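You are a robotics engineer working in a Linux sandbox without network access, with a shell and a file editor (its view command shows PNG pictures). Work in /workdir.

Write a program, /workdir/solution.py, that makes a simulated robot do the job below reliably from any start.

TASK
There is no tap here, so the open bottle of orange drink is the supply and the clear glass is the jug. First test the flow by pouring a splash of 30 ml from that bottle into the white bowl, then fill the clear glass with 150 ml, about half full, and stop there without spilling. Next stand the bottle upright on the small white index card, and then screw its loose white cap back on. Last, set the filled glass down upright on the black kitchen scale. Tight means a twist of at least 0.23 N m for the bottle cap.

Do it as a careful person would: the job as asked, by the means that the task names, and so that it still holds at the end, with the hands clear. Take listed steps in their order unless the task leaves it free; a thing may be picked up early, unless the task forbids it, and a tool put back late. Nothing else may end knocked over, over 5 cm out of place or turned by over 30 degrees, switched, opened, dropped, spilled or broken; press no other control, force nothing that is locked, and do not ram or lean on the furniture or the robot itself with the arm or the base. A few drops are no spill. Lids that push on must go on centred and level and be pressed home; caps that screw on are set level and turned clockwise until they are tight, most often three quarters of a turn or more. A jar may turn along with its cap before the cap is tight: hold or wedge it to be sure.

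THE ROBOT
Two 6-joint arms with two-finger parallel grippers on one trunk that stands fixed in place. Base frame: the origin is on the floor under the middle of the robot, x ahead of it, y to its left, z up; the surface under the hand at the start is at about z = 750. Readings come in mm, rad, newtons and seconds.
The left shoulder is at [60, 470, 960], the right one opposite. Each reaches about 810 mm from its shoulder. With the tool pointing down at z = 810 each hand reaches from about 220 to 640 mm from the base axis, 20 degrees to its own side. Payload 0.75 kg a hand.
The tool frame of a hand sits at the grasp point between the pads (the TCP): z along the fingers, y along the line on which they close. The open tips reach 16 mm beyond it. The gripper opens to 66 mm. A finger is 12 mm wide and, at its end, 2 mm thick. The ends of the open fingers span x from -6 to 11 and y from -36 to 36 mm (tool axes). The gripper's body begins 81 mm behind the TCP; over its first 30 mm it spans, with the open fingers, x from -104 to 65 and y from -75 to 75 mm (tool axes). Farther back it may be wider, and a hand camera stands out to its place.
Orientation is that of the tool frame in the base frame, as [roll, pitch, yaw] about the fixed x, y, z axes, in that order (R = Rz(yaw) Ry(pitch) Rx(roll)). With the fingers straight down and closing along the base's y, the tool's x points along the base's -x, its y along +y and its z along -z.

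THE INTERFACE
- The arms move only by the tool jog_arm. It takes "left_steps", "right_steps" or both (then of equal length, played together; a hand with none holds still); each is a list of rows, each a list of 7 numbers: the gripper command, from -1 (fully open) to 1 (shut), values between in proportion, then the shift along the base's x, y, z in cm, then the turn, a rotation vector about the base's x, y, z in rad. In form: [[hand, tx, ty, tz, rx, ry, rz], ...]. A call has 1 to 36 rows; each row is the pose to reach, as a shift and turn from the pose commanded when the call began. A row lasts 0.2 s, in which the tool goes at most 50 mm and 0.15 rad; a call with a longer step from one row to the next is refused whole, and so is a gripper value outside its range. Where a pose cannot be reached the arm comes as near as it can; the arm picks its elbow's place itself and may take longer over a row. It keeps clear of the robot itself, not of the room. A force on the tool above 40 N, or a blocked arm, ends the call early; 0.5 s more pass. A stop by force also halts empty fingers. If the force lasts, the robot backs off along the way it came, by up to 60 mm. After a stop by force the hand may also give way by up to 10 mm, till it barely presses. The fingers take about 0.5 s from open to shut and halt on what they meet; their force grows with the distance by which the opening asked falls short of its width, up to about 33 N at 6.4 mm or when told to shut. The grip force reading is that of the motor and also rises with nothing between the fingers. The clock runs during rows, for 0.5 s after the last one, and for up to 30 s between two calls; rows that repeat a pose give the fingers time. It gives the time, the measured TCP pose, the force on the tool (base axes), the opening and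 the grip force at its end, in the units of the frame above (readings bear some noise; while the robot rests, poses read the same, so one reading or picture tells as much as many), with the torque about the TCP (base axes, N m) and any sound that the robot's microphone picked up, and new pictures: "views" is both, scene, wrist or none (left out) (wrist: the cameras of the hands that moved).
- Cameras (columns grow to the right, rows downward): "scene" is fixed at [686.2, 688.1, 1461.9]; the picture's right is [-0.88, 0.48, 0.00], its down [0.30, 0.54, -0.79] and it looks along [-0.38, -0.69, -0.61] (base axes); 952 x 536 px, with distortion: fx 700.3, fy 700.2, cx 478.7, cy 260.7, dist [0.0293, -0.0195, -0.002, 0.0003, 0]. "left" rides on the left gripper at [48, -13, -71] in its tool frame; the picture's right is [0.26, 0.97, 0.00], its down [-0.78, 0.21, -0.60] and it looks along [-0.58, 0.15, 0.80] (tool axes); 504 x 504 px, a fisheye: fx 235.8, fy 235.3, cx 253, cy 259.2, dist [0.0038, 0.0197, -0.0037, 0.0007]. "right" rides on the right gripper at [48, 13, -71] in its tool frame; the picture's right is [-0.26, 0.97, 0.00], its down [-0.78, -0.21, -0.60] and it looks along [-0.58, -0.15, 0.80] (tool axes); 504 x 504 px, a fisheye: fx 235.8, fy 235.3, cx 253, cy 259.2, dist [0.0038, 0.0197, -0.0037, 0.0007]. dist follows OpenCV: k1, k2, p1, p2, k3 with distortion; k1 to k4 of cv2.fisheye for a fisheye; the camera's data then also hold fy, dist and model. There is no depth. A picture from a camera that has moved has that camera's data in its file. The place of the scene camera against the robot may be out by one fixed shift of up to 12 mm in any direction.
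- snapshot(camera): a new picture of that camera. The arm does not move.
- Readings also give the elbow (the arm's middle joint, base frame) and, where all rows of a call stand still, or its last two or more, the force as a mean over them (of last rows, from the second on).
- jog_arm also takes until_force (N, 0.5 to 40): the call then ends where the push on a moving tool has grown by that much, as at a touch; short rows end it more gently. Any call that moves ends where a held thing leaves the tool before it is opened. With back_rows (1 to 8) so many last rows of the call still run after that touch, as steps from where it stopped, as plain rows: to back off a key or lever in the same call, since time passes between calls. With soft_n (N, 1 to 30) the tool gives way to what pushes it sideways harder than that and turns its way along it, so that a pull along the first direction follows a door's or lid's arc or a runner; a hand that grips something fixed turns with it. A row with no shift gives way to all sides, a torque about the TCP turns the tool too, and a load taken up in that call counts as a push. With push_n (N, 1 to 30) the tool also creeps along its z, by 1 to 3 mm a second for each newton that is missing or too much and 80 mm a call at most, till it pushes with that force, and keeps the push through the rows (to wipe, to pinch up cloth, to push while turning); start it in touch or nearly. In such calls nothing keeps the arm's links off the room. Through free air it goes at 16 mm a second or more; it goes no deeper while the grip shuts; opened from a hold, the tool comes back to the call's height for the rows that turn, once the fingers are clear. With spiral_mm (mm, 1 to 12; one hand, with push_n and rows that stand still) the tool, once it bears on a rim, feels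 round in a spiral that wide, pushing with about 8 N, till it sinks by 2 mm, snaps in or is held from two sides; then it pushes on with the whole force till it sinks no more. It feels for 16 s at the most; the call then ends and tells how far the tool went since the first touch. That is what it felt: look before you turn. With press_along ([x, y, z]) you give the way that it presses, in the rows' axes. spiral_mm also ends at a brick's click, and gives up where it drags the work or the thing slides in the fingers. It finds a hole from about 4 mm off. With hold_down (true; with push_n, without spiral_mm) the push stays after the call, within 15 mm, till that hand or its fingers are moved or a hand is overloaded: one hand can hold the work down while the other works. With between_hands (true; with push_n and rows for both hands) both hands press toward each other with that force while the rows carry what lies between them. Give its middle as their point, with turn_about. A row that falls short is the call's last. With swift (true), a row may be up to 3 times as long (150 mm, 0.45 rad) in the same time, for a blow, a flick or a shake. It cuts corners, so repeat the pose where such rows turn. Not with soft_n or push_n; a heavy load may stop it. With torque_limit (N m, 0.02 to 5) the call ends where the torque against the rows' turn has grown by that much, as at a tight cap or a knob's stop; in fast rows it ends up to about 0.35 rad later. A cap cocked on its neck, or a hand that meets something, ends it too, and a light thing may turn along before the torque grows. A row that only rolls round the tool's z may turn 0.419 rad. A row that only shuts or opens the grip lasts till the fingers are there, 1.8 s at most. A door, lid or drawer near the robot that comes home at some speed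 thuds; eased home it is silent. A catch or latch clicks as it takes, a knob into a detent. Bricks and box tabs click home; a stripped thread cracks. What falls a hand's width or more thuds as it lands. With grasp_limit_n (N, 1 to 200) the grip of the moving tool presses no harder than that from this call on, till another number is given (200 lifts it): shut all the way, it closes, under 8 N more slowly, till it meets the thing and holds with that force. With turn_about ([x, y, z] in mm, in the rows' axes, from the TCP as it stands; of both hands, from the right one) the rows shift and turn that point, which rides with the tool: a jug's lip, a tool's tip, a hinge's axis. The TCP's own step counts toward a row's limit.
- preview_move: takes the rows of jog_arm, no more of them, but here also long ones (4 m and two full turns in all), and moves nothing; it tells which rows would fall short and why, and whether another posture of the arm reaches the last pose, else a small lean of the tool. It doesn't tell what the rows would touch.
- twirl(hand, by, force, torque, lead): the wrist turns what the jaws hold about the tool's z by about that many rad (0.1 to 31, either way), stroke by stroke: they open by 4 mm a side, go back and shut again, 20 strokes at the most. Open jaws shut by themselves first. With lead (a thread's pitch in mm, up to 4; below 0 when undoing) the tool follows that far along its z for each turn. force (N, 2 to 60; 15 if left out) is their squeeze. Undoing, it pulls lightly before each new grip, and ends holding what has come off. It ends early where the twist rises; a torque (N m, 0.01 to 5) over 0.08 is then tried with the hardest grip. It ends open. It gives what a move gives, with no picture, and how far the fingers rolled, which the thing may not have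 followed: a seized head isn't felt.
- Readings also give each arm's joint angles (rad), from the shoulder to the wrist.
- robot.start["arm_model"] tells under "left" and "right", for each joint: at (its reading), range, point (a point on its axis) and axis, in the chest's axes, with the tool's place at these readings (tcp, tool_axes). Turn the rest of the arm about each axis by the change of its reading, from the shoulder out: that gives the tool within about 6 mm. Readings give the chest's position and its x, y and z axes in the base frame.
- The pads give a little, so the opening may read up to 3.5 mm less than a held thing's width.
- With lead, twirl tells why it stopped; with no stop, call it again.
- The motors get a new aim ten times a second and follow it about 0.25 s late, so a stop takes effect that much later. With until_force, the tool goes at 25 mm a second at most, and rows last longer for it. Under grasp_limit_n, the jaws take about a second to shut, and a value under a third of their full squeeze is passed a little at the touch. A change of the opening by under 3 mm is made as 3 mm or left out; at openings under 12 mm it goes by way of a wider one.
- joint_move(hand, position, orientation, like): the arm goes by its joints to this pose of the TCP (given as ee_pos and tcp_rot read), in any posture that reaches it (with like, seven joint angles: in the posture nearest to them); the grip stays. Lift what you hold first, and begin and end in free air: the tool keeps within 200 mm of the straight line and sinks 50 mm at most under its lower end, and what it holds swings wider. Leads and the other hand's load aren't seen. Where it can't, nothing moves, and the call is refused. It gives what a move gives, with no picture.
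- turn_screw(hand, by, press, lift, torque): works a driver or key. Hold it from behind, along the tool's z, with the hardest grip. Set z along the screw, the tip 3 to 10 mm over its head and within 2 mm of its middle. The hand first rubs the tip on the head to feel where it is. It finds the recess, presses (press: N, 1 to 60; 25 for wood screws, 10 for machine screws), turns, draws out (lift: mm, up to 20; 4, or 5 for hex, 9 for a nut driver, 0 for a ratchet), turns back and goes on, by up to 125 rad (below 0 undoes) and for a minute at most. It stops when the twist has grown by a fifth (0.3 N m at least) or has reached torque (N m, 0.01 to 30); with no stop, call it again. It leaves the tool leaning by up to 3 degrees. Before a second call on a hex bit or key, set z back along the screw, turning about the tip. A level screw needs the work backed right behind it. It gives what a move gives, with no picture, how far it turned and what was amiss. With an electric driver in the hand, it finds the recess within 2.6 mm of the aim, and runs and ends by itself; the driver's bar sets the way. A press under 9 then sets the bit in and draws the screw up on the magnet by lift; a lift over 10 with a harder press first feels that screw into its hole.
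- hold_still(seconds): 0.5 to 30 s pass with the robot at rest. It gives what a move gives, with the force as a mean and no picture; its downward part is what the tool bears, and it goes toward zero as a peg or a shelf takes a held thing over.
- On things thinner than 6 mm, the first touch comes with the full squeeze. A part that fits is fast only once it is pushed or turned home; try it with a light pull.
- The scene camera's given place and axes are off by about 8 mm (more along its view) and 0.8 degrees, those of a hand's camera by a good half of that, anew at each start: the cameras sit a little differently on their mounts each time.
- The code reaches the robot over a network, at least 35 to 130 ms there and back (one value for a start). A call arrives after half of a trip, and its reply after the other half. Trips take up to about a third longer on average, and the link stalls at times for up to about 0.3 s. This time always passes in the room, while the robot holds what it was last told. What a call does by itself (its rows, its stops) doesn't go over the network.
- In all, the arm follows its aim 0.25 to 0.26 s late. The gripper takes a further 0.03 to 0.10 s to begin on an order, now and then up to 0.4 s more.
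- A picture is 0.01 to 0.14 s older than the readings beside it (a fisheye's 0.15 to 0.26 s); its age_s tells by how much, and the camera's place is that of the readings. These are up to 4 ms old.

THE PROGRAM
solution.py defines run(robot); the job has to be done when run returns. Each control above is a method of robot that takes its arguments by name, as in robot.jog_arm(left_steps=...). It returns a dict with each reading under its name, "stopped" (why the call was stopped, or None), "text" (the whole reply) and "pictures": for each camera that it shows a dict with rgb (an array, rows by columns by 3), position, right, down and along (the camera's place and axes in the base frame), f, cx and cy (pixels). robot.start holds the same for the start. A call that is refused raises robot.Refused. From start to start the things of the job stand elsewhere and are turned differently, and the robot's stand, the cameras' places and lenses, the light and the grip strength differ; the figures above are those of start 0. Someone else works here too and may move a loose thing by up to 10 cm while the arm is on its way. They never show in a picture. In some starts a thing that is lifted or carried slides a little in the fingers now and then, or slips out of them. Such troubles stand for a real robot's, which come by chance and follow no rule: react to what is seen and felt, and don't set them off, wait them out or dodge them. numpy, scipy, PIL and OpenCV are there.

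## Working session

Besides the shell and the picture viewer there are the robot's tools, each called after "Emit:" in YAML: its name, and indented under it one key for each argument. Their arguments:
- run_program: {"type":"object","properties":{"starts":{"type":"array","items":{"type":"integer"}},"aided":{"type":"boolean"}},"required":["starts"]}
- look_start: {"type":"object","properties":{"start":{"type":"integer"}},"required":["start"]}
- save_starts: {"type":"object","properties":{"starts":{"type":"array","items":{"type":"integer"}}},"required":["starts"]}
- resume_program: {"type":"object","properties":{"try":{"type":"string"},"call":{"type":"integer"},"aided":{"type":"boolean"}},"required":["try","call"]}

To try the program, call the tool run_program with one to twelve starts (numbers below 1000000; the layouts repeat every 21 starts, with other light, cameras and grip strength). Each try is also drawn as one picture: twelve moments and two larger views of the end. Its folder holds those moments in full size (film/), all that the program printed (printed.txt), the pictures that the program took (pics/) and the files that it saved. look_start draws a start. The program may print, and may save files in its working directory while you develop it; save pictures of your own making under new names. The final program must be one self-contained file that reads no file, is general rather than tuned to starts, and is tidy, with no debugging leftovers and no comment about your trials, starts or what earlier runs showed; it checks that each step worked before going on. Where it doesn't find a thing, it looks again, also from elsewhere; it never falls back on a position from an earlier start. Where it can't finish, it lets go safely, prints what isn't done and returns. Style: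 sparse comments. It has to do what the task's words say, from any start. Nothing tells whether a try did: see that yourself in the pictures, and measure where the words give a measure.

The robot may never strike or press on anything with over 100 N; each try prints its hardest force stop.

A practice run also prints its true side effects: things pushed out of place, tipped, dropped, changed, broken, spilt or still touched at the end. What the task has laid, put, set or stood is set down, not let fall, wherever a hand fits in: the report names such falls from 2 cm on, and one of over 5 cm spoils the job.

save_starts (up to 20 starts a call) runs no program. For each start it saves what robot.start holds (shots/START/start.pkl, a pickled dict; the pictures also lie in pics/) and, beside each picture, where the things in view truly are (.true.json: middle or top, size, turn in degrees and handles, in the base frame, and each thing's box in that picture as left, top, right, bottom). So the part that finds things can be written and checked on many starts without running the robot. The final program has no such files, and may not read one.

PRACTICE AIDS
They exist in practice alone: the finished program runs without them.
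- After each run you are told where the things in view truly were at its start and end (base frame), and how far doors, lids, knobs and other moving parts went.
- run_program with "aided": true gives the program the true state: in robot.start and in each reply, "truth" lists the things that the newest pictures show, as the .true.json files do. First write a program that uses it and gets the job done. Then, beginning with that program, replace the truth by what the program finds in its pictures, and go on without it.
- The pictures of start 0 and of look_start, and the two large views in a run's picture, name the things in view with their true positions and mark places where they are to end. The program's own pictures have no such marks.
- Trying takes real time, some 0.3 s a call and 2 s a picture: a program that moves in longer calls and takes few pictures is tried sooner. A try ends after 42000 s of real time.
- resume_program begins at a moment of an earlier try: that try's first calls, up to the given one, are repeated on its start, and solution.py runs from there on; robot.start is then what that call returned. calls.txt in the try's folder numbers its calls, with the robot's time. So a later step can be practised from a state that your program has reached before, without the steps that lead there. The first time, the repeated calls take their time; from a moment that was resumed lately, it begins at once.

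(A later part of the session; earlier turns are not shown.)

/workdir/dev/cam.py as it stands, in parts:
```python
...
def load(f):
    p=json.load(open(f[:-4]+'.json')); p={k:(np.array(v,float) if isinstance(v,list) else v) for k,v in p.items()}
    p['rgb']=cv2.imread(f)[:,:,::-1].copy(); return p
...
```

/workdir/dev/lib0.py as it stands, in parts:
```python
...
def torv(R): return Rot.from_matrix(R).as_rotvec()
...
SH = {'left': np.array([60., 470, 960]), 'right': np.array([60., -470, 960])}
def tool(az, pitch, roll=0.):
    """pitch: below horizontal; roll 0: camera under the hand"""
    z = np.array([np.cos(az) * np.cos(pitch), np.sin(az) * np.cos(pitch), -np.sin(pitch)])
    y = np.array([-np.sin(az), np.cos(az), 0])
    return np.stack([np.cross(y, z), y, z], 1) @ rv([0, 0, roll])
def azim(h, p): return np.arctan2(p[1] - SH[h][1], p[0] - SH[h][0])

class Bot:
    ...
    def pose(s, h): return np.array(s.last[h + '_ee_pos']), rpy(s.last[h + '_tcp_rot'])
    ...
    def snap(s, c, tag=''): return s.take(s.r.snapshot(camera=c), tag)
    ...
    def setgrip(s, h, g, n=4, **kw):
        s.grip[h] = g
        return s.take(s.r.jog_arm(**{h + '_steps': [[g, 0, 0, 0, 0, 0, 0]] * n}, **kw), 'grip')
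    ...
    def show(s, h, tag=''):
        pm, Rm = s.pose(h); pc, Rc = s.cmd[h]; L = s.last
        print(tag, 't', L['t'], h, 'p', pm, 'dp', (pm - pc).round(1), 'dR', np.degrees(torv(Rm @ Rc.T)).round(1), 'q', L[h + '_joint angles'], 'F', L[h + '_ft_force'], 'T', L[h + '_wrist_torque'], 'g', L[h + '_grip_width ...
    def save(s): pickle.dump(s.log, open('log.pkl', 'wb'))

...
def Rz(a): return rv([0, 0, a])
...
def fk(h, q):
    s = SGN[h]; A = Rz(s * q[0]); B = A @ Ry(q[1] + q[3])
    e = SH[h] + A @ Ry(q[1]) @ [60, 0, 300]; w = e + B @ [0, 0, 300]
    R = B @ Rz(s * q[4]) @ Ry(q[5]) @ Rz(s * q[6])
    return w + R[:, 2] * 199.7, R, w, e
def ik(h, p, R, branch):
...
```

```bash
cd /workdir; python3 - <<'E'
import pickle
L=pickle.load(open('runs/012_start2/log.pkl','rb'))
for t,r in L:
    if t=='tw': print([l for l in r['text'].split('\n') if not l.startswith(('left','right_','chest','t:'))], r['stopped'], [k for k in r if not k.startswith(('left','right_'))])
E
grep -v "^left\|^right_\|^None\|^chest" runs/012_start8/printed.txt | cut -c1-170 | head -52; echo; grep -A1 "twirl t" runs/012_start12/printed.txt | cut -c1-170;  grep -B3 -m1 "^t:" runs/012_start12/printed.txt | cut -c1-170
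```

```text
['stopped: the force on the tool changed by as much as was asked; the commanded pose is now the measured one', 'fingers rolled: 2.635', 'strokes: 3'] the force on the tool changed by as much as was asked; the commanded pose is now the measured one ['stopped', 'text', 't', 'chest position', 'chest axes', 'fingers rolled', 'strokes', 'truth', 'pictures', 'wall']
['fingers rolled: 0.0', 'strokes: 0', 'stopped: the jaws are shut, and hold nothing'] the jaws are shut, and hold nothing ['stopped', 'text', 't', 'chest position', 'chest axes', 'fingers rolled', 'strokes', 'truth', 'pictures', 'wall']
pitch 1.3707963267948964
 t 13.8 r [499.2, -94.5, 952.5] err [ 0.2  0.5 -0.5] [ 0.   0.1 -0.3] 1 F [-1.7, -1.2, 3.2] T [0.0, -0.2, 0.06] g 66.0 0.1
 t 15.5 r [500.7, -96.3, 952.4] err [ 0.2  0.5 -0.5] [ 0.   0.1 -0.3] 1 F [-11.1, -10.2, -0.7] T [-0.03, -0.48, 0.0] g 35.6 21.5
     sports [496.0, -91.0, 852.0] y0.0 t0
     sports [493.0, -84.0, 876.0] y-3.0 t4
     sports [484.0, -199.0, 875.0] y-12.0 t4
down t 24.5 r [484.7, -211.6, 961.2] err [-0.6 -1.   0.2] [-0.   0.1 -0.1] 0 F [1.7, 0.6, 2.5] T [-0.3, 0.39, 0.04] g 34.7 19.3
down t 25.8 r [486.6, -210.1, 957.8] err [1.3 0.5 4.8] [ 0.4 -0.6 -0.3] 0 F [4.2, 0.9, 9.1] T [-0.34, 0.36, -0.04] g 34.7 19.8
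down t 27.0 r [488.1, -206.7, 956.9] err [2.8 3.9 8.9] [ 1.2 -1.3  0.5] 0 F [9.3, 5.6, 15.6] T [-0.15, 0.23, 0.04] g 34.7 19.8
up t 28.0 r [489.2, -206.3, 957.1] err [ 1.1  0.4 -0.8] [ 0.3 -0.2  0.3] 0 F [-14.1, -8.9, -2.6] T [0.25, -0.47, 0.07] g 34.7 19.9
open t 29.7 r [487.9, -206.7, 954.9] err [ 1.1  0.4 -0.8] [ 0.3 -0.2  0.3] 0 F [-14.4, -9.8, -3.5] T [0.25, -0.26, 0.02] g 65.7 0.0
     sports [484.0, -193.0, 854.0] y-12.0 t0
     sports [484.0, -193.0, 854.0] y-12.0 t0 index  [480.0, -200.0, 751.0] y-90.0 t0
cap pitch 1.5707963267948966
at cap t 47.7 r [379.7, -139.7, 767.4] err [-0.3  0.3 -1.6] [-0.1  0.1  0.1] 2 F [-3.4, -4.8, 3.9] T [0.22, -0.18, -0.02] g 65.7 0.1
grip cap t 49.4 r [379.3, -140.0, 766.9] err [-0.3  0.3 -1.6] [-0.1  0.1  0.1] 2 F [-0.4, -1.3, 5.6] T [-0.06, 0.02, -0.03] g 40.0 22.0
     bottle [373.0, -134.0, 758.0] y-88.0 t0
up t 55.3 r [380.1, -140.5, 1007.7] err [ 0.1 -0.5 -1.3] [-0.2  0.1 -0.1] 2 F [1.4, 0.3, 4.1] T [0.31, -0.26, 0.0] g 40.0 22.1
     bottle [372.0, -136.0, 999.0] y-86.0 t1
     bottle [478.0, -190.0, 987.0] y-99.0 t1 sports [484.0, -193.0, 854.0] y-12.0 t0
over t 59.5 r [490.3, -196.6, 985.6] err [ 0.1 -0.4  0.4] [-0.1 -0.  -0.1] 0 F [3.6, 2.3, 6.7] T [-0.21, 0.37, -0.03] g 40.0 22.0
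     bottle [484.0, -193.0, 976.0] y-99.0 t1 sports [484.0, -193.0, 854.0] y-12.0 t0
over t 60.6 r [490.0, -197.0, 984.1] err [-0.3 -0.4 -0.5] [-0.1  0.  -0.1] 0 F [4.0, 3.0, 7.3] T [-0.23, 0.38, -0.01] g 40.0 22.3
     bottle [484.0, -194.0, 974.0] y-99.0 t1 sports [484.0, -193.0, 854.0] y-12.0 t0
set t 62.1 r [490.9, -196.6, 975.0] err [0.6 0.  0.4] [-0.1 -0.  -0.1] 0 F [3.8, 2.4, 6.7] T [-0.18, 0.34, -0.04] g 40.0 22.1
     bottle [485.0, -193.0, 965.0] y-99.0 t1 sports [484.0, -193.0, 854.0] y-12.0 t0
set t 63.4 r [490.9, -196.1, 972.6] err [0.6 0.5 2. ] [ 0.2 -0.2  0.2] 0 F [21.7, 14.4, 6.2] T [-0.29, 0.31, -0.01] g 40.0 21.7
     bottle [485.0, -193.0, 963.0] y-99.0 t1 sports [484.0, -193.0, 854.0] y-12.0 t0
set t 64.7 r [491.7, -196.1, 971.3] err [1.4 0.5 4.7] [ 0.6 -0.8 -0.2] 0 F [6.9, 3.9, 14.1] T [-0.19, 0.46, -0.02] g 40.0 22.2
     bottle [485.0, -192.0, 962.0] y-98.0 t7 sports [484.0, -193.0, 854.0] y-12.0 t0
shut t 68.8 r [489.3, -197.0, 959.9] err [1.4 0.5 4.7] [ 0.6 -0.8 -0.2] 0 F [5.6, 4.1, 5.9] T [-0.34, 0.32, -0.05] g 39.7 22.1
t: 76.0
right joints allow a turn about the tool's z of: [2.269, -3.665]
turn t 76.0 r [500.4, -199.3, 948.5] err [1.4 0.5 4.7] [ 0.6 -0.8 -0.2] 0 F [5.7, 0.3, 24.6] T [-0.19, -0.44, 0.24] g 40.6 22.3
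     bottle [493.0, -193.0, 953.0] y173.0 t1 sports [494.0, -193.0, 853.0] y-51.0 t1 index  [480.0, -200.0, 751.0] y-90.0 t0
back t 80.3 r [488.8, -196.0, 934.4] err [1.4 0.5 4.7] [ 0.6 -0.8 -0.2] 0 F [-17.8, -10.0, 1.2] T [0.23, -0.39, -0.16] g 53.9 6.6
shut t 81.7 r [488.6, -195.9, 934.7] err [1.4 0.5 4.7] [ 0.6 -0.8 -0.2] 0 F [-8.5, -3.0, 7.4] T [0.26, 0.14, -0.13] g 53.9 22.6
turn t 87.3 r [497.7, -196.4, 935.2] err [1.4 0.5 4.7] [ 0.6 -0.8 -0.2] 0 F [13.7, 7.7, 28.4] T [-0.18, 0.1, 0.0] g 54.2 22.3
     bottle [500.0, -192.0, 956.0] y168.0 t5 sports [507.0, -187.0, 856.0] y-56.0 t5 index  [480.0, -200.0, 751.0] y-90.0 t0
back t 92.0 r [488.8, -192.0, 933.0] err [1.4 0.5 4.7] [ 0.6 -0.8 -0.2] 0 F [-5.5, -1.4, 14.1] T [0.27, 0.22, -0.03] g 54.9 12.5
shut t 93.2 r [489.1, -191.3, 933.9] err [1.4 0.5 4.7] [ 0.6 -0.8 -0.2] 0 F [-12.5, -5.8, 11.6] T [0.49, -0.05, -0.04] g 54.9 22.0
turn t 98.8 r [495.8, -193.6, 931.4] err [1.4 0.5 4.7] [ 0.6 -0.8 -0.2] 0 F [11.2, 5.7, 28.6] T [-0.24, 0.19, 0.02] g 51.8 20.9
     bottle [504.0, -191.0, 955.0] y160.0 t7 sports [514.0, -182.0, 856.0] y-63.0 t7 index  [480.0, -200.0, 751.0] y-90.0 t0
back t 103.0 r [488.3, -199.4, 911.7] err [1.4 0.5 4.7] [ 0.6 -0.8 -0.2] 0 F [-9.7, -6.7, 0.8] T [-0.05, 0.05, -0.03] g 52.7 0.1
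shut t 104.6 r [488.5, -199.3, 911.6] err [1.4 0.5 4.7] [ 0.6 -0.8 -0.2] 0 F [-5.8, -5.3, 1.1] T [-0.11, 0.07, 0.07] g 0.0 17.5
turn t 110.3 r [498.0, -195.2, 851.7] err [1.4 0.5 4.7] [ 0.6 -0.8 -0.2] 0 F [2.2, -0.1, 17.6] T [-0.13, -0.84, 0.14] g 0.0 17.2
     bottle [559.0, -221.0, 950.0] y106.0 t18 sports [545.0, -193.0, 855.0] y-96.0 t18 index  [480.0, -200.0, 751.0] y-90.0 t0
back t 114.6 r [492.3, -196.6, 850.7] err [1.4 0.5 4.7] [ 0.6 -0.8 -0.2] 0 F [0.8, 0.0, 7.5] T [0.32, -0.14, -0.09] g 52.4 0.0
shut t 116.6 r [492.1, -196.4, 851.7] err [1.4 0.5 4.7] [ 0.6 -0.8 -0.2] 0 F [-11.6, -7.5, 7.8] T [0.66, -0.58, -0.04] g 0.0 17.3
turn t 123.8 r [497.5, -188.0, 847.9] err [1.4 0.5 4.7] [ 0.6 -0.8 -0.2] 0 F [-5.4, -1.4, 23.6] T [0.48, -1.27, 0.11] g 0.0 17.3
     bottle [564.0, -192.0, 951.0] y31.0 t16 sports [545.0, -172.0, 855.0] y-156.0 t16 index  [481.0, -201.0, 751.0] y-89.0 t0
back t 128.3 r [495.7, -190.8, 848.7] err [1.4 0.5 4.7] [ 0.6 -0.8 -0.2] 0 F [-3.2, -1.3, 16.6] T [0.9, 0.0, -0.21] g 52.7 0.0

twirl t 98.0 r [475.2, -267.2, 968.7] err [2.7 1.3 6.1] [ 0.4 -0.8  0.1] 0 F [-3.0, -1.0, -0.5] T [0.14, -0.35, 0.28] g 40.0 32.5
     bottle [480.0, -266.0, 953.0] y99.0 t0 sports [480.0, -266.0, 854.0] y-109.0 t0 index  [476.0, -255.0, 751.0] y-44.0 t0
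--
twirl t 127.3 r [474.6, -268.8, 1005.9] err [2.7 1.3 6.1] [ 0.4 -0.8  0.1] 0 F [-11.3, -5.4, -7.1] T [0.17, -0.34, 0.22] g 66.0 0.0
     bottle [480.0, -265.0, 953.0] y99.0 t0 sports [480.0, -265.0, 854.0] y-109.0 t0 index  [476.0, -255.0, 751.0] y-44.0 t0
     bottle [478.0, -260.0, 955.0] y-111.0 t2 sports [480.0, -262.0, 855.0] y-108.0 t1
set t 67.5 r [481.0, -258.4, 965.3] err [2.7 1.3 6.1] [ 0.4 -0.8  0.1] 0 F [12.5, 6.9, 18.9] T [-0.13, 0.54, 0.06] g 40.0 32.4
     bottle [481.0, -259.0, 955.0] y-111.0 t2 sports [481.0, -262.0, 855.0] y-108.0 t1
t: 98.0
```

```bash
cd /workdir; cat > dev/trace.py <<'E'
import pickle,sys,numpy as np
L=pickle.load(open(sys.argv[1]+'/log.pkl','rb')); h=sys.argv[2]; a=int(sys.argv[3]); b=int(sys.argv[4]) if len(sys.argv)>4 else 9999
for i,(t,r) in enumerate(L):
    if not a<=i<=b: continue
    T={x['name']:x for x in (r.get('truth') or []) if x['centre'][0]<700}
    s=' | '.join(f"{n[:3]} {[int(v) for v in T[n]['centre']]} y{T[n]['yaw']:.0f} t{T[n].get('tilt')}" for n in ('bottle cap','sports drink bottle') if n in T)
    if h+'_ee_pos' in r: print(i,t,r['t'],r[h+'_ee_pos'],'yaw %.0f'%np.degrees(r[h+'_tcp_rot'][2]),'Fz',r[h+'_ft_force'][2],'Tz',r[h+'_wrist_torque'][2],'g',r[h+'_grip_width'],s,'S' if r.get('stopped') else '')
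    else: print(i,'snap',s)
E
python3 dev/trace.py runs/012_start12 right 62 90
```

```text
62 q 63.9 [478.0, -259.7, 971.3] yaw -153 Fz 4.1 Tz -0.03 g 40.0 bot [478, -261, 961] y-111 t1 | spo [478, -261, 854] y-108 t0 
63 snap bot [478, -261, 961] y-111 t1 | spo [478, -261, 854] y-108 t0
64 q 65.1 [478.3, -260.1, 965.7] yaw -154 Fz 6.7 Tz 0.02 g 40.0 bot [478, -261, 955] y-111 t1 | spo [480, -263, 855] y-108 t1 
65 snap bot [478, -261, 955] y-111 t1 | spo [480, -263, 855] y-108 t1
66 q 66.2 [478.2, -259.0, 965.4] yaw -154 Fz 10.0 Tz 0.06 g 40.0 bot [478, -260, 955] y-111 t2 | spo [480, -262, 855] y-108 t1 
67 snap bot [478, -260, 955] y-111 t2 | spo [480, -262, 855] y-108 t1
68 q 67.5 [481.0, -258.4, 965.3] yaw -153 Fz 18.9 Tz 0.06 g 40.0 bot [481, -259, 955] y-111 t2 | spo [481, -262, 855] y-108 t2 
69 snap bot [481, -259, 955] y-111 t2 | spo [481, -262, 855] y-108 t1
70 tw 98.0 [475.2, -267.2, 968.7] yaw 32 Fz -0.5 Tz 0.28 g 40.0 bot [480, -266, 953] y99 t0 | spo [480, -266, 854] y-109 t0 S
71 snap bot [480, -266, 953] y99 t0 | spo [480, -266, 854] y-109 t0
72 tw 127.3 [474.6, -268.8, 1005.9] yaw 32 Fz -7.1 Tz 0.22 g 66.0 bot [480, -265, 953] y99 t0 | spo [480, -265, 854] y-109 t0 S
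73 snap bot [480, -265, 953] y99 t0 | spo [480, -265, 854] y-109 t0
74 j 130.3 [474.2, -269.5, 1009.9] yaw 70 Fz -5.8 Tz -0.01 g 53.0 bot [480, -265, 953] y99 t0 | spo [480, -265, 854] y-109 t0 
75 j 131.7 [474.4, -269.4, 1010.1] yaw 70 Fz -5.3 Tz 0.01 g 0.0 bot [480, -265, 953] y99 t0 | spo [480, -265, 854] y-109 t0 
76 j 135.5 [476.9, -267.1, 976.7] yaw 31 Fz 27.5 Tz 0.35 g 0.0 bot [484, -265, 953] y66 t1 | spo [482, -265, 855] y-110 t1 
77 snap bot [484, -265, 953] y66 t1 | spo [482, -265, 855] y-110 t1
78 j 139.9 [475.9, -269.2, 980.1] yaw 67 Fz 15.7 Tz -0.08 g 52.5 bot [457, -255, 955] y96 t7 | spo [468, -259, 857] y-108 t7 
79 j 141.2 [475.7, -268.2, 976.8] yaw 68 Fz 7.7 Tz -0.01 g 0.0 bot [480, -264, 953] y96 t0 | spo [480, -264, 854] y-108 t0 
80 j 144.8 [477.5, -266.0, 976.6] yaw 31 Fz 25.4 Tz 0.26 g 0.0 bot [484, -264, 953] y60 t1 | spo [482, -264, 855] y-109 t1 
81 snap bot [484, -264, 953] y60 t1 | spo [482, -264, 855] y-109 t1
82 j 149.2 [475.4, -269.2, 979.7] yaw 65 Fz 10.6 Tz -0.1 g 52.3 bot [458, -254, 955] y88 t7 | spo [469, -259, 857] y-107 t7 
83 j 150.8 [475.0, -267.8, 977.1] yaw 65 Fz 11.9 Tz 0.0 g 0.0 bot [481, -264, 953] y88 t0 | spo [481, -264, 854] y-107 t0 
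84 j 154.4 [476.2, -265.5, 976.4] yaw 31 Fz 24.5 Tz 0.33 g 0.0 bot [483, -264, 953] y54 t1 | spo [482, -264, 854] y-107 t1 
85 snap bot [484, -264, 953] y54 t1 | spo [483, -264, 854] y-107 t1
86 j 158.8 [475.2, -269.7, 979.8] yaw 62 Fz 9.0 Tz -0.06 g 52.6 bot [458, -254, 955] y85 t7 | spo [470, -258, 857] y-106 t7 
87 j 160.4 [475.3, -268.6, 977.1] yaw 63 Fz 11.6 Tz -0.05 g 0.0 bot [481, -265, 953] y85 t1 | spo [481, -264, 855] y-105 t1 
88 j 163.8 [476.8, -264.9, 976.3] yaw 32 Fz 26.8 Tz 0.39 g 0.0 bot [484, -264, 953] y54 t1 | spo [483, -263, 854] y-106 t1 
89 snap bot [484, -264, 953] y54 t1 | spo [483, -263, 854] y-106 t1
90 j 168.2 [475.4, -268.4, 979.5] yaw 59 Fz 11.3 Tz -0.06 g 52.4 bot [459, -252, 955] y81 t7 | spo [471, -257, 857] y-104 t7 
```

```bash
cd /workdir; python3 - <<'E'
import pickle
for s in (2,12):
  L=pickle.load(open(f'runs/012_start{s}/log.pkl','rb'))
  for i,(t,r) in enumerate(L):
    if t=='tw' or (t=='j' and r['stopped'] and i<85): print(s,i,t,L[i-2][1].get('right_joint angles'),r['right_joint angles'],[l for l in r['text'].split('\n') if not l.startswith(('left','right_','chest','t:'))])
E
python3 dev/trace.py runs/012_start2 right 58 80; ls runs/012_start2/pics | tail -30 | grep png | tr '\n' ' '
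```

```text
2 71 tw [0.606, 0.644, 0.0, 0.922, 0.0, 1.569, 0.007] [0.588, 0.726, 0.0, 0.642, 0.021, 1.803, 3.058] ['stopped: the force on the tool changed by as much as was asked; the commanded pose is now the measured one', 'fingers rolled: 2.635', 'strokes: 3']
2 73 tw [0.588, 0.726, 0.0, 0.642, 0.021, 1.803, 3.058] [0.588, 0.724, 0.0, 0.639, 0.023, 1.803, 3.058] ['fingers rolled: 0.0', 'strokes: 0', 'stopped: the jaws are shut, and hold nothing']
12 70 tw [0.466, 0.401, 0.0, 1.33, 0.0, 1.396, 0.0] [0.449, 0.377, 0.0, 1.356, 0.014, 1.408, 3.033] ['fingers rolled: 2.67', 'strokes: 5', 'stopped: the arm has no room for the strokes']
12 72 tw [0.449, 0.377, 0.0, 1.356, 0.014, 1.408, 3.033] [0.443, 0.377, 0.0, 1.232, 0.021, 1.555, 3.033] ['stopped: the force on the tool changed by as much as was asked; the commanded pose is now the measured one', 'fingers rolled: 0.0', 'strokes: 0']
58 snap bot [499, -171, 975] y-104 t1 | spo [498, -171, 854] y18 t0
59 q 66.4 [494.7, -168.3, 986.6] yaw -146 Fz 6.0 Tz 0.03 g 39.6 bot [499, -171, 975] y-104 t1 | spo [498, -171, 854] y18 t0 
60 snap bot [499, -171, 975] y-104 t1 | spo [498, -171, 854] y18 t0
61 q 68.0 [494.7, -168.4, 979.6] yaw -146 Fz 7.3 Tz -0.07 g 39.6 bot [498, -171, 968] y-104 t0 | spo [498, -171, 854] y18 t0 
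62 snap bot [498, -171, 968] y-104 t0 | spo [498, -171, 854] y18 t0
63 q 69.3 [494.3, -168.6, 971.5] yaw -146 Fz 5.9 Tz -0.03 g 39.6 bot [498, -171, 960] y-104 t0 | spo [498, -171, 854] y18 t0 
64 snap bot [498, -171, 960] y-104 t0 | spo [498, -171, 854] y18 t0
65 q 70.5 [494.4, -168.2, 968.3] yaw -145 Fz 5.1 Tz -0.01 g 39.6 bot [498, -171, 957] y-104 t0 | spo [498, -171, 854] y18 t0 
66 snap bot [498, -171, 957] y-104 t0 | spo [498, -171, 854] y18 t0
67 q 71.7 [494.0, -168.9, 966.3] yaw -146 Fz 6.3 Tz 0.01 g 39.6 bot [498, -171, 955] y-104 t0 | spo [498, -171, 854] y18 t0 
68 snap bot [498, -171, 955] y-104 t0 | spo [498, -171, 854] y18 t0
69 q 73.1 [494.6, -168.7, 965.9] yaw -146 Fz 7.3 Tz 0.01 g 39.6 bot [498, -171, 955] y-104 t1 | spo [498, -170, 854] y18 t0 
70 snap bot [498, -171, 955] y-104 t0 | spo [498, -170, 854] y18 t0
71 tw 115.1 [499.9, -171.1, 1006.1] yaw 39 Fz -10.4 Tz 0.04 g 66.0 bot [494, -170, 953] y106 t0 | spo [494, -170, 854] y13 t0 S
72 snap bot [494, -170, 953] y106 t0 | spo [494, -170, 854] y13 t0
73 tw 117.8 [499.9, -171.1, 1006.7] yaw 39 Fz -5.2 Tz -0.06 g 0.0 bot [494, -170, 953] y106 t0 | spo [494, -170, 854] y13 t0 S
74 snap bot [494, -170, 953] y106 t0 | spo [494, -170, 854] y13 t0
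75 grip 119.8 [499.5, -171.5, 1008.3] yaw 39 Fz -9.1 Tz -0.04 g 66.0 bot [494, -170, 953] y106 t0 | spo [494, -170, 854] y13 t0 
76 q 121.0 [491.7, -177.2, 1071.4] yaw 39 Fz -10.2 Tz -0.05 g 66.0 bot [494, -170, 953] y106 t0 | spo [494, -170, 854] y13 t0 
77 snap bot [494, -170, 953] y106 t0 | spo [494, -170, 854] y13 t0
052_right.png 054_right.png 057_right.png 060_right.png 066_right.png 068_right.png 071_right.png 073_right.png 075_right.png 077_right.png 080_right.png 082_right.png 085_right.png 087_right.png 090_right.png 
```

```bash
cd /workdir; cat > dev/fitk.py <<'E'
import pickle,glob,numpy as np
exec(open('dev/lib0.py').read())
np.set_printoptions(precision=2,suppress=True,linewidth=160)
def jac(h,q):
    p,R=fk(h,q)[:2]; J=np.zeros((6,7))
    for j in (0,1,3,4,5,6):
        d=q.copy(); d[j]+=1e-5; p2,R2=fk(h,d)[:2]; J[:3,j]=(p2-p)/1e-2; J[3:,j]=torv(R2@R.T)/1e-5
    return J
for run in sorted(glob.glob('runs/012*'))+['runs/007_start2']:
    L=pickle.load(open(run+'/log.pkl','rb')); X=[]
    cut=min([r['t'] for t,r in L if t in('tw','j')]+[1e9])
    for h,q0,q1,c,d,g in pickle.load(open(run+'/fl.pkl','rb')):
        for t,r in L:
            if t=='q' and np.allclose(r[h+'_joint angles'],q1) and r['t']<cut:
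                w=np.r_[r[h+'_ft_force'],r[h+'_wrist_torque']]; J=jac(h,q1); p,R,wr,e=fk(h,q1); rad=lambda x:np.hypot(*(x-SH[h])[:2])/1e3
                X.append((q1-c,J.T@w,[rad(e),rad(wr),rad(p)],d,g,h)); break
    for hh in SH:
        Y=[x for x in X if x[5]==hh]
        if len(Y)<8: continue
        E=np.array([x[0] for x in Y]); T=np.array([x[1] for x in Y]); G=np.array([x[2] for x in Y]); D=np.array([x[3] for x in Y])
        print(run,hh,len(Y))
        for j in (0,1,3,4,5,6):
            A=np.c_[T[:,j],np.ones(len(T))]
            if j==1: A=np.c_[A,G[:,0],G[:,1]]
            k=np.linalg.lstsq(A,E[:,j],rcond=None)[0]; print('  j',j,'K %.1f'%(1/k[0]),'rest',k[1:]*1e3,'res %.1f'%(1e3*np.std(A@k-E[:,j])),'tau+ %.2f tau- %.2f'%(np.median(T[D[:,j]>0,j]),np.median(T[D[:,j]<0,j])),'off+ %.1f off- %.1f'%(1e3*np.median(E[D[:,j]>0,j]),1e3*np.median(E[D[:,j]<0,j])))
E
python3 dev/fitk.py
```

```text
runs/012_start12 right 44
  j 0 K 214.1 rest [-0.32] res 2.2 tau+ -0.29 tau- 0.18 off+ -3.4 off- 2.9
  j 1 K 314.2 rest [ 16.32  70.96 -19.57] res 18.5 tau+ -0.97 tau- 3.43 off+ 3.4 off- 44.8
  j 3 K 567.2 rest [5.66] res 5.5 tau+ -2.81 tau- 4.41 off+ -2.2 off- 15.9
  j 4 K 1198.6 rest [0.72] res 3.1 tau+ -0.01 tau- 0.06 off+ -1.7 off- 2.1
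  j 5 K -1936.4 rest [1.31] res 6.6 tau+ 2.32 tau- -0.22 off+ -6.0 off- 5.6
  j 6 K 35.5 rest [-0.5] res 4.0 tau+ -0.02 tau- 0.04 off+ -3.7 off- 1.9
runs/012_start2 right 45
  j 0 K 296.9 rest [0.31] res 2.5 tau+ -0.30 tau- 0.33 off+ -2.3 off- 3.5
  j 1 K 519.6 rest [ -90.15 -161.19  299.82] res 21.4 tau+ -1.25 tau- 0.05 off+ 4.1 off- 46.4
  j 3 K 945.4 rest [5.39] res 10.7 tau+ -4.43 tau- 5.21 off+ -1.0 off- 12.8
  j 4 K 109.9 rest [-1.31] res 2.8 tau+ -0.18 tau- 0.02 off+ -4.2 off- 1.3
  j 5 K -122022.5 rest [3.37] res 7.4 tau+ 0.04 tau- -0.95 off+ -2.5 off- 7.1
  j 6 K 48.7 rest [-0.95] res 2.8 tau+ -0.01 tau- 0.00 off+ -4.0 off- 1.6
runs/012_start8 right 41
  j 0 K 259.8 rest [-0.01] res 1.9 tau+ -0.16 tau- 0.55 off+ -2.3 off- 3.0
  j 1 K 250.6 rest [ 39.19 -95.91   0.77] res 17.6 tau+ -0.75 tau- 3.75 off+ 5.9 off- 47.6
  j 3 K 573.5 rest [2.48] res 6.8 tau+ -2.55 tau- 4.63 off+ -5.0 off- 13.6
  j 4 K 171.7 rest [-1.77] res 2.6 tau+ -0.03 tau- 0.03 off+ -3.2 off- 0.6
  j 5 K -2199.8 rest [2.99] res 5.8 tau+ 1.11 tau- -0.53 off+ -1.8 off- 7.3
  j 6 K 24.0 rest [0.29] res 3.6 tau+ -0.03 tau- 0.03 off+ -3.1 off- 2.7
runs/007_start2 left 17
  j 0 K 298.5 rest [-1.64] res 2.0 tau+ -0.53 tau- 0.64 off+ -4.3 off- 2.5
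  j 1 K 215.0 rest [-23.95 162.31  21.01] res 2.8 tau+ -1.57 tau- 9.42 off+ 12.3 off- 65.6
  j 3 K 394.2 rest [2.65] res 6.3 tau+ 1.98 tau- 2.88 off+ -1.6 off- 14.0
  j 4 K 95.0 rest [-2.17] res 3.3 tau+ 0.13 tau- 0.07 off+ 1.0 off- -0.3
  j 5 K 618.0 rest [9.26] res 6.4 tau+ 1.90 tau- 0.37 off+ 5.0 off- 15.1
  j 6 K 17.7 rest [1.78] res 4.9 tau+ 0.02 tau- 0.37 off+ -1.0 off- 20.8
```

```bash
cd /workdir; cat >> dev/lib0.py <<'E'
_LOG = open('log.txt', 'w')
import builtins
def print(*a, **k): builtins.print(*a, file=_LOG, flush=True)
def flat(a): return np.array([np.cos(a), np.sin(a), 0])
def run(robot):
    b = Bot(robot)
    try: go(b)
    finally: b.save()
def near(b, name):
    for tag, r in b.log[::-1]:
        c = [t for t in (r.get('truth') or []) if t['name'] == name and t['centre'][0] < 700]
        if c: return c[0]
def tr(b, *names):
    print('    ', *[f"{n[:6]} {t['centre']} y{t['yaw']} t{t.get('tilt')}" for n in names for t in [near(b, n)]])
def reach(h, p, lim=572, p0=np.pi / 2):
    az = azim(h, p)
    for pit in np.arange(p0, 0, -.02):
        R = tool(az, pit)
        if np.linalg.norm(p - R[:, 2] * 199.7 - SH[h]) < lim: return R, pit
BOT, CAP, CARD = 'sports drink bottle', 'bottle cap', 'index card'
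E
cat > dev/e8.py <<'E'
def go(b):
    robot = b.r; h = 'right'
    B = np.array(near(b, BOT)['centre']); C = np.array(near(b, CARD)['centre']); K = np.array(near(b, CAP)['centre'])
    for a in SH: b.jm(a, *b.pose(a), 1)
    b.jpath('left', [0.2, 0.1, 0, 1.3, 0, 1.7, 0])
    N = np.array([B[0], B[1], 953.]); R, pit = reach(h, N); print('pitch', pit)
    if pit < 1.2: N[2] = 948
    b.jpath(h, ik(h, N - R[:, 2] * 90 + [0, 0, 20], R, 1)); b.line(h, N - R[:, 2] * 45, R); b.snap(h)
    b.line(h, N, R, v=10); b.show(h); b.snap(h)
    b.setgrip(h, 1.); b.show(h); b.snap(h); tr(b, BOT)
    b.line(h, N + [0, 0, 25], R, v=10); b.snap(h); tr(b, BOT)
    off = np.array(near(b, BOT)['centre']) - b.pose(h)[0]
    R2 = Rz(azim(h, C) - azim(h, N)) @ R; S = np.array([C[0] - off[0], C[1] - off[1], N[2]])
    b.line(h, S + [0, 0, 25], R2); b.snap(h); tr(b, BOT)
    for dz in (8, 2, -4, -10):
        b.line(h, S + [0, 0, dz], R2, v=5, it=0); b.show(h, 'down')
        if b.err[0][2] > 4: break
    b.line(h, b.pose(h)[0] + [0, 0, 1.], R2, it=0); b.show(h, 'up')
    b.setgrip(h, -1.); b.snap(h); b.show(h, 'open'); tr(b, BOT)
    b.line(h, S - R2[:, 2] * 30 + [0, 0, 40], R2); b.snap(h); tr(b, BOT, CARD)
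    B = np.array(near(b, BOT)['centre']); N = np.array([B[0], B[1], 965.]); pit = np.pi / 2
    while np.linalg.norm(N - (Rz(.9) @ tool(azim(h, N), pit))[:, 2] * 199.7 - SH[h]) > 580: pit -= .02
    Rn = tool(azim(h, N), pit); print('cap pitch', pit)
    R = tool(azim(h, K), pit); K1 = np.array([K[0], K[1], 768.]); R0 = tool(azim(h, K), np.pi / 2)
    b.line(h, K1 + [0, 0, 250], R); b.line(h, K1 + [0, 0, 45], R0, it=0); b.line(h, K1 + [0, 0, 45], Rz(1.57) @ R0); b.snap(h)
    b.line(h, K1, v=6); b.setgrip(h, 1.); b.show(h, 'centre cap'); b.snap(h); tr(b, CAP)
    b.setgrip(h, -1.); p = b.pose(h)[0]; b.line(h, p + [0, 0, 1], R, it=2); b.snap(h)
    b.setgrip(h, 1.); b.show(h, 'grip cap'); b.snap(h); tr(b, CAP)
    b.line(h, K1 + [0, 0, 240], R); b.show(h, 'up'); b.snap(h); tr(b, CAP)
    Rn = Rz(.9) @ Rn
    b.line(h, N + [0, 0, 35], Rn); b.snap(h); tr(b, CAP, BOT)
    for k in range(2):
        c = np.array(near(b, CAP)['centre']); P = b.pose(h)[0] + np.array([B[0], B[1], 972]) - c
        b.line(h, P, Rn); b.snap(h); b.show(h, 'over'); tr(b, CAP, BOT)
    for dz in (-8, -12, -16, -20, -24, -28):
        b.line(h, P + [0, 0, dz], Rn, v=4, it=0); b.show(h, 'set'); tr(b, CAP, BOT)
        if b.err[0][2] > 3: break
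    b.snap(h); P = b.pose(h)[0]
    import copy
    for k in range(7):
        keep = copy.deepcopy(b.off[h]); press = 0.01 if k < 2 else 0.05
        y0 = near(b, BOT)['yaw']
        for a0 in np.arange(0, 1.79, .3):
            for sg in (1, -1): b.off[h][sg][1] = keep[1][1] - press
            qs = [ik(h, P, Rz(-a0 - .1 * i) @ Rn, 1) for i in (1, 2, 3)]
            qs[0][1] += .002
            b.qpath(h, qs); pm, Rm = b.pose(h); b.err = (pm - P).round(1), np.degrees(torv(Rm @ (Rz(-a0 - .3) @ Rn).T)).round(1); b.show(h, 'turn'); tr(b, CAP, BOT, CARD)
            if abs((near(b, BOT)['yaw'] - y0 + 180) % 360 - 180) > 20: break
        b.snap(h); b.off[h] = keep
        b.line(h, b.pose(h)[0] + [0, 0, 1.5], it=0); b.off[h] = copy.deepcopy(keep); b.setgrip(h, -.8); b.show(h, 'open'); b.snap(h); tr(b, CAP, BOT)
        if abs((near(b, BOT)['yaw'] - y0 + 180) % 360 - 180) > 20 and k > 2: break
        b.line(h, P, Rn, w=.12); b.setgrip(h, 1.); b.show(h, 'regrip'); tr(b, CAP, BOT)
    b.setgrip(h, -1.)
    b.line(h, b.pose(h)[0] + [0, 0, 50], it=0); b.snap(h); tr(b, CAP, BOT, CARD)
E
cat dev/lib0.py dev/e8.py > solution.py
```

```text
(no output)
```

Emit:
run_program:
  starts: [2,12,7]
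  aided: true

```text
start 2: the program ran to its end; ended at 168 s after 130 calls; force stops 1, the hardest at 40 N; side effects: none; picture: runs/013_start2/film.png
truly, at the start (base frame, mm): sports drink bottle middle [493.0, -27.0, 852.0], turned 30.0 degrees; cereal bowl middle [347.0, 347.0, 784.0], turned -168.0 degrees; tumbler middle [488.0, 177.0, 796.0], turned -16.0 degrees; index card middle [496.0, -176.0, 751.0], turned -75.0 degrees; kitchen scale middle [340.0, 73.0, 759.0], turned 0.0 degrees; bottle cap middle [380.0, -90.0, 757.0], turned -90.0 degrees; kitchen scale tare button middle [395.0, -13.0, 769.0], slid to -0.0 (shut 0.0, open 2.0)
truly, at the end (base frame, mm): sports drink bottle middle [496.0, -175.0, 854.0], turned -11.0 degrees; cereal bowl middle [347.0, 347.0, 784.0], turned -168.0 degrees; tumbler middle [488.0, 177.0, 796.0], turned -16.0 degrees; index card middle [496.0, -176.0, 751.0], turned -75.0 degrees; kitchen scale middle [340.0, 73.0, 759.0], turned 0.0 degrees; bottle cap middle [496.0, -175.0, 952.0], turned 13.0 degrees; paracord middle [603.0, -265.0, 753.0]; beaded sleeve middle [675.0, -201.0, 758.0], turned 130.0 degrees; kitchen scale tare button middle [395.0, -13.0, 769.0], slid to -0.0 (shut 0.0, open 2.0); lighter middle [679.0, -197.0, 758.0], turned 130.0 degrees; gas lever middle [698.0, -171.0, 758.0], slid to -0.0 (shut 0.0, open 3.0); spark wheel middle [705.0, -172.0, 758.0], turned to 0.0 degrees (shut 0.0, open 360.0); bottle cap middle [833.0, -117.0, 950.0], turned -110.0 degrees; right sunglasses arm middle [711.0, -44.0, 773.0], turned to 0.0 degrees (shut 0.0, open 90.0); shaker lid middle [626.0, 286.0, 831.0], turned -52.0 degrees; pepper dial middle [626.0, 286.0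, 830.0], turned to 90.0 degrees (shut 0.0, open 90.0)
truly, parts that move: kitchen scale tare button slides from 0 (shut) to 2 (open) mm: -0 at the start, -0 to -0 on the way, -0 at the end; pepper dial turns from 0 (shut) to 90 (open) degrees: 90 at the start, 90 to 90 on the way, 90 at the end; salt dial turns from 0 (shut) to 90 (open) degrees: 0 at the start, 0 to 0 on the way, 0 at the end; right sunglasses arm turns from 0 (shut) to 90 (open) degrees: 0 at the start, 0 to 0 on the way, 0 at the end; left sunglasses arm turns from 0 (shut) to 82 (open) degrees: -0 at the start, -0 to -0 on the way, -0 at the end; gas lever slides from 0 (shut) to 3 (open) mm: -0 at the start, -0 to -0 on the way, -0 at the end; spark wheel turns from 0 (shut) to 360 (open) degrees: 0 at the start, 0 to 0 on the way, 0 at the end

start 12: the program ran to its end; ended at 145 s after 120 calls; force stops 1, the hardest at 40 N; side effects: none; picture: runs/013_start12/film.png
truly, at the start (base frame, mm): sports drink bottle middle [481.0, -28.0, 852.0], turned -91.0 degrees; cereal bowl middle [338.0, 252.0, 784.0], turned 100.0 degrees; tumbler middle [490.0, 94.0, 796.0], turned 102.0 degrees; index card middle [476.0, -255.0, 751.0], turned -44.0 degrees; kitchen scale middle [337.0, 27.0, 759.0], turned 0.0 degrees; kitchen scale tare button middle [392.0, -59.0, 769.0], slid to -0.0 (shut 0.0, open 2.0); bottle cap middle [380.0, -140.0, 757.0], turned -90.0 degrees
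truly, at the end (base frame, mm): sports drink bottle middle [481.0, -262.0, 854.0], turned -157.0 degrees; cereal bowl middle [338.0, 252.0, 784.0], turned 100.0 degrees; tumbler middle [490.0, 94.0, 796.0], turned 102.0 degrees; index card middle [476.0, -255.0, 751.0], turned -45.0 degrees; kitchen scale middle [337.0, 27.0, 759.0], turned 0.0 degrees; bottle cap middle [481.0, -262.0, 952.0], turned -97.0 degrees; paracord middle [603.0, -315.0, 753.0]; beaded sleeve middle [675.0, -251.0, 758.0], turned 130.0 degrees; lighter middle [679.0, -247.0, 758.0], turned 130.0 degrees; paracord offcut middle [521.0, -456.0, 752.0]; kitchen scale tare button middle [392.0, -59.0, 769.0], slid to -0.0 (shut 0.0, open 2.0); right sunglasses arm middle [711.0, -94.0, 773.0], turned to 0.0 degrees (shut 0.0, open 90.0); bottle cap middle [833.0, -167.0, 950.0], turned -110.0 degrees; candle lid middle [750.0, -400.0, 791.0], turned -90.0 degrees; shaker lid middle [627.0, 235.0, 831.0], turned -52.0 degrees; pepper dial middle [626.0, 236.0, 830.0], turned to 90.0 degrees (shut 0.0, open 90.0)
truly, parts that move: kitchen scale tare button slides from 0 (shut) to 2 (open) mm: -0 at the start, -0 to -0 on the way, -0 at the end; pepper dial turns from 0 (shut) to 90 (open) degrees: 90 at the start, 90 to 90 on the way, 90 at the end; salt dial turns from 0 (shut) to 90 (open) degrees: 0 at the start, 0 to 0 on the way, 0 at the end; left sunglasses arm turns from 0 (shut) to 82 (open) degrees: -0 at the start, -0 to -0 on the way, -0 at the end; right sunglasses arm turns from 0 (shut) to 90 (open) degrees: 0 at the start, 0 to 0 on the way, 0 at the end; spark wheel turns from 0 (shut) to 360 (open) degrees: 0 at the start, 0 to 0 on the way, 0 at the end

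start 7: the simulator could not run this start; take another
```

```bash
cd /workdir; ls runs; cat > dev/short.py <<'E'
import sys,re
t=open(sys.argv[1]+'/log.txt').read().replace('\n    ',' ')
t=re.sub(r'\.0\b','',t); t=re.sub(r'index .*','',t); t=re.sub(r' +',' ',t)
L=t.split('\n'); a=int(sys.argv[2]) if len(sys.argv)>2 else 0; b=int(sys.argv[3]) if len(sys.argv)>3 else 9999
print('\n'.join(L[a:b]))
E
python3 dev/short.py runs/013_start2 8
```

```text
003_start2
004_start2
005_start2
005_start4
006_start2
007_start2
008_start2
009_start2
010_start2
011_start2
011_start4
012_start12
012_start2
012_start8
013_start12
013_start2
013_start7
centre cap t 63.1 r [381.3, -88.4, 768.9] err [1.3 0.9 1.1] [ 0.2 -0.1 0.1] 2 F [-11.4, -15.5, 4.1] T [0.14, -0.02, 0.01] g 39.5 32.6 bottle [379, -90, 758] y-90 t0
grip cap t 73.7 r [380.6, -89.4, 769.5] err [-1.1 -1.4 -0.9] [-0.2 0.3 0.1] 1 F [5.1, 7.4, -1.5] T [0.33, -0.2, -0.06] g 39.8 33.3 bottle [384, -93, 758] y-90 t0
up t 77.7 r [379.7, -89.9, 1008] err [-0.3 0.1 0. ] [ 0. 0.2 -0.2] 1 F [-14.1, -15.7, -5.6] T [0.12, -0.04, 0.02] g 39.8 32.6 bottle [382, -94, 996] y-89 t0 bottle [496, -171, 989] y-53 t2 sports [495, -169, 854] y28 t0
over t 84.7 r [493.6, -165.8, 982.7] err [-0.5 0.8 -0.8] [-0.1 -0.1 0. ] 2 F [21.2, 15.2, 4] T [-0.16, 0.34, 0.01] g 39.8 32.7 bottle [494, -168, 971] y-53 t2 sports [495, -169, 854] y28 t0
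over t 89.1 r [494.8, -166.2, 984.1] err [0.2 0.6 0.4] [-0. -0.1 0.1] 2 F [21.3, 15.5, 2.5] T [-0.14, 0.02, 0.01] g 39.8 32.9 bottle [495, -169, 972] y-53 t2 sports [495, -169, 854] y28 t0
set t 90.7 r [493.3, -168, 976.4] err [-1.3 -1.2 0.7] [-0. -0.1 0.1] 0 F [27.5, 20.6, 5] T [-0.37, 0.27, -0.04] g 39.8 32.8 bottle [494, -170, 964] y-53 t2 sports [495, -169, 854] y28 t0
set t 92 r [494.1, -167.8, 975.5] err [-0.5 -1. 3.8] [ 0.4 -0.5 0.1] 0 F [1.3, 1.8, 10.8] T [-0.23, 0.21, -0.05] g 39.8 33.4 bottle [495, -170, 964] y-53 t2 sports [495, -169, 854] y28 t0
turn t 93.5 r [494.7, -168.2, 966.8] err [ 0.6 -0.4 -8.7] [-0.4 0.7 0.4] F [-20.6, -13.8, -4.2] T [0.04, -0.29, 0.08] g 39.8 32.7 bottle [496, -170, 955] y-69 t1 sports [494, -170, 855] y26 t1 
turn t 95 r [494.4, -167.1, 966.7] err [ 0.3 0.7 -8.8] [-0.2 0.8 -0.2] F [-9.3, -6.1, 0.8] T [-0.03, -0.13, 0.06] g 39.8 32.8 bottle [496, -170, 955] y-87 t1 sports [494, -169, 855] y25 t1 
turn t 96.5 r [493, -166.6, 966.4] err [-1.1 1.2 -9.1] [-0.4 1. -0. ] F [-3.4, -0.8, 6.4] T [0.29, -0.48, 0.04] g 39.7 32.9 bottle [495, -170, 955] y-104 t1 sports [494, -169, 855] y24 t1 
turn t 97.9 r [491.9, -165.5, 965.9] err [-2.2 2.3 -9.6] [-0.2 1. 0.4] F [19.9, 16.5, 19.6] T [0.08, 0.27, 0.1] g 39.7 33.6 bottle [494, -169, 954] y-121 t0 sports [493, -169, 854] y24 t0 
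turn t 99.4 r [493.8, -164.3, 966.1] err [-0.3 3.5 -9.4] [-0.2 0.7 -0. ] F [-14.2, -6.5, -0.5] T [0.85, -0.11, 0.09] g 39.7 32.9 bottle [496, -169, 954] y-138 t1 sports [496, -170, 855] y29 t1 
turn t 100.8 r [494.1, -165.2, 965.5] err [ 0. 2.6 -10. ] [-0.2 0.9 0.2] F [14.9, 13, 14] T [1.06, 0, 0.11] g 39.7 33 bottle [496, -170, 954] y-155 t1 sports [496, -171, 854] y28 t1 
open t 103.7 r [498.8, -172.3, 965.7] err [ 2. -2.8 -1.1] [-0.5 -0.4 -0.4] 0 F [-23, -16.3, -7.4] T [0.27, -0.23, 0.01] g 59.8 0.1 bottle [497, -180, 954] y-155 t0 sports [497, -180, 854] y28 t0
regrip t 113.2 r [493.7, -165.6, 973.9] err [-1.4 0.7 -0.7] [-0.1 -0. 0. ] 2 F [-12.9, -9.5, -0.3] T [0.15, 0.03, 0.02] g 39.4 32.8 bottle [493, -178, 954] y-157 t0 sports [493, -178, 854] y27 t0
turn t 114.6 r [494.8, -167.5, 973.8] err [ 0.7 0.3 -1.7] [-0.2 -0.1 -0. ] F [-4.6, -2.6, 6.7] T [0.12, -0.34, 0.12] g 39.4 32.4 bottle [492, -180, 954] y-174 t0 sports [492, -179, 854] y26 t0 
turn t 116.1 r [495.4, -169.9, 973.6] err [ 1.3 -2.1 -1.9] [-0.2 0.2 -0.3] F [-11.1, -8.2, 3] T [0.13, -0.55, 0.09] g 39.4 32.7 bottle [490, -180, 954] y169 t1 sports [492, -179, 855] y26 t1 
turn t 117.5 r [495.7, -169.6, 973.3] err [ 1.6 -1.8 -2.2] [-0.2 0.1 -0.1] F [1.4, -1.1, 11.2] T [0.06, -0.27, 0.09] g 39.4 32.6 bottle [489, -178, 954] y152 t1 sports [491, -178, 855] y26 t1 
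turn t 119 r [495, -169.6, 973.3] err [ 0.9 -1.8 -2.2] [-0.1 0.1 -0.4] F [15.8, 7.6, 18.8] T [-0.08, 0.15, 0.07] g 39.4 32.4 bottle [487, -176, 954] y134 t2 sports [490, -177, 855] y26 t2 
turn t 120.4 r [496.2, -168.2, 973.5] err [ 2.1 -0.4 -2. ] [-0.1 -0. 0. ] F [-22.1, -18, -0.6] T [-0.12, -0.36, 0.07] g 39.4 32.7 bottle [488, -173, 954] y117 t2 sports [490, -176, 855] y24 t2 
turn t 122.1 r [493.6, -167.5, 973.5] err [-0.5 0.3 -2. ] [-0.1 0.3 -0.1] F [15.8, 6.8, 19.7] T [-0.02, 0.09, 0.07] g 39.4 33 bottle [486, -169, 954] y100 t3 sports [488, -174, 855] y21 t3 
open t 125 r [493.6, -164.6, 973.5] err [ 0.4 1.5 -1.4] [-0.1 0.2 -0.2] 0 F [-2.5, -3.7, 2.8] T [-0.27, 0.22, 0] g 59.4 0.1 bottle [491, -178, 953] y99 t0 sports [491, -178, 854] y21 t0
regrip t 134.6 r [494.3, -169.2, 975.4] err [ 0.4 -0.6 1.5] [-0. -0.1 -0.2] 2 F [19.5, 14.1, 4.6] T [-0.26, 0.26, 0.07] g 0 24.4 bottle [491, -179, 953] y99 t0 sports [491, -179, 854] y21 t0
turn t 136.2 r [495.9, -169.7, 974.4] err [ 1.8 -1.9 -1.1] [-0.2 -0.3 0.1] F [-18.5, -14.7, 16.7] T [-0.07, 0.34, 0.14] g 0 24.7 bottle [490, -178, 952] y84 t0 sports [490, -179, 854] y21 t0 
turn t 137.7 r [496.8, -168.9, 974.8] err [ 2.7 -1.1 -0.7] [-0.1 -0.4 0. ] F [7.8, 2.4, 29.9] T [-0.36, 0.5, 0.08] g 0 24.2 bottle [490, -176, 953] y67 t1 sports [490, -178, 855] y20 t1 
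turn t 139.2 r [495.3, -168.1, 974.7] err [ 1.2 -0.3 -0.8] [ 0.1 0.1 -0.2] F [2.1, -2.9, 28] T [-0.29, 0.27, 0.12] g 0 24.6 bottle [488, -173, 953] y51 t2 sports [489, -176, 855] y20 t2 
turn t 140.7 r [495.7, -168.2, 974.6] err [ 1.6 -0.4 -0.9] [ 0.1 -0.1 0. ] F [-0.6, -5.5, 27.3] T [0.18, 0.06, 0.13] g 0 24.8 bottle [488, -173, 953] y47 t2 sports [489, -176, 855] y19 t2 
STOPPED stopped in row 3 (right hand): the force on the tool passed its limit at 40 N (the readings are from after the stop); the commanded pose is now the measured one
turn t 141.7 r [496, -169.4, 975.1] err [ 1.9 -1.6 -0.4] [-0.3 -0.2 13.6] F [3.6, 1.9, 1.6] T [-0.08, 0.24, -0.05] g 0.8 2.6 bottle [489, -175, 953] y46 t1 sports [489, -177, 855] y18 t1 
turn t 143.6 r [494.6, -166.9, 974.8] err [ 0.5 0.9 -0.7] [-0.3 -0.4 0.1] F [9, 0.3, 23.7] T [0.21, -0.25, 0.2] g 0 0.1 bottle [488, -174, 953] y46 t2 sports [488, -176, 855] y18 t2 
open t 147.9 r [496.2, -162.9, 975.6] err [ 1.3 4.1 -1.2] [ 0.4 -0.4 -0.1] 0 F [3.2, 1.7, 1] T [0, 0.16, 0] g 59.2 0 bottle [489, -178, 952] y47 t0 sports [489, -178, 854] y19 t0
regrip t 157.8 r [494.3, -168.3, 972.8] err [ 0.1 -0.1 -3.2] [-0.3 0.3 0.2] 2 F [7, 4.9, 0.6] T [0.18, -0.1, 0.05] g 39.5 33.1 bottle [494, -179, 953] y47 t1 sports [492, -179, 855] y19 t1
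turn t 159.3 r [494.9, -165.3, 971.5] err [ 0.8 2.5 -4. ] [ 0. -0.6 0.8] F [18.7, 13.4, 26.2] T [-0.33, 0.23, 0.19] g 39.5 32.9 bottle [493, -175, 952] y30 t0 sports [492, -175, 854] y7 t0 
turn t 160.7 r [498.3, -166.3, 971.6] err [ 4.2 1.5 -3.9] [ 0.2 -0.9 0.4] F [-12.7, -9.5, 6.5] T [-0.5, 0.14, 0.21] g 39.5 32.6 bottle [495, -175, 952] y13 t0 sports [495, -175, 854] y-10 t0 
open t 164.6 r [501.9, -162.4, 972.6] err [ 3.4 3.5 -0.8] [ 0.6 -0.7 -0.9] 0 F [4.7, 2.5, 3.2] T [-0.03, 0.22, 0.03] g 59.5 0.1 bottle [496, -175, 952] y13 t0 sports [496, -175, 854] y-11 t0 bottle [496, -175, 952] y13 t0 sports [496, -175, 854] y-11 t0 
```

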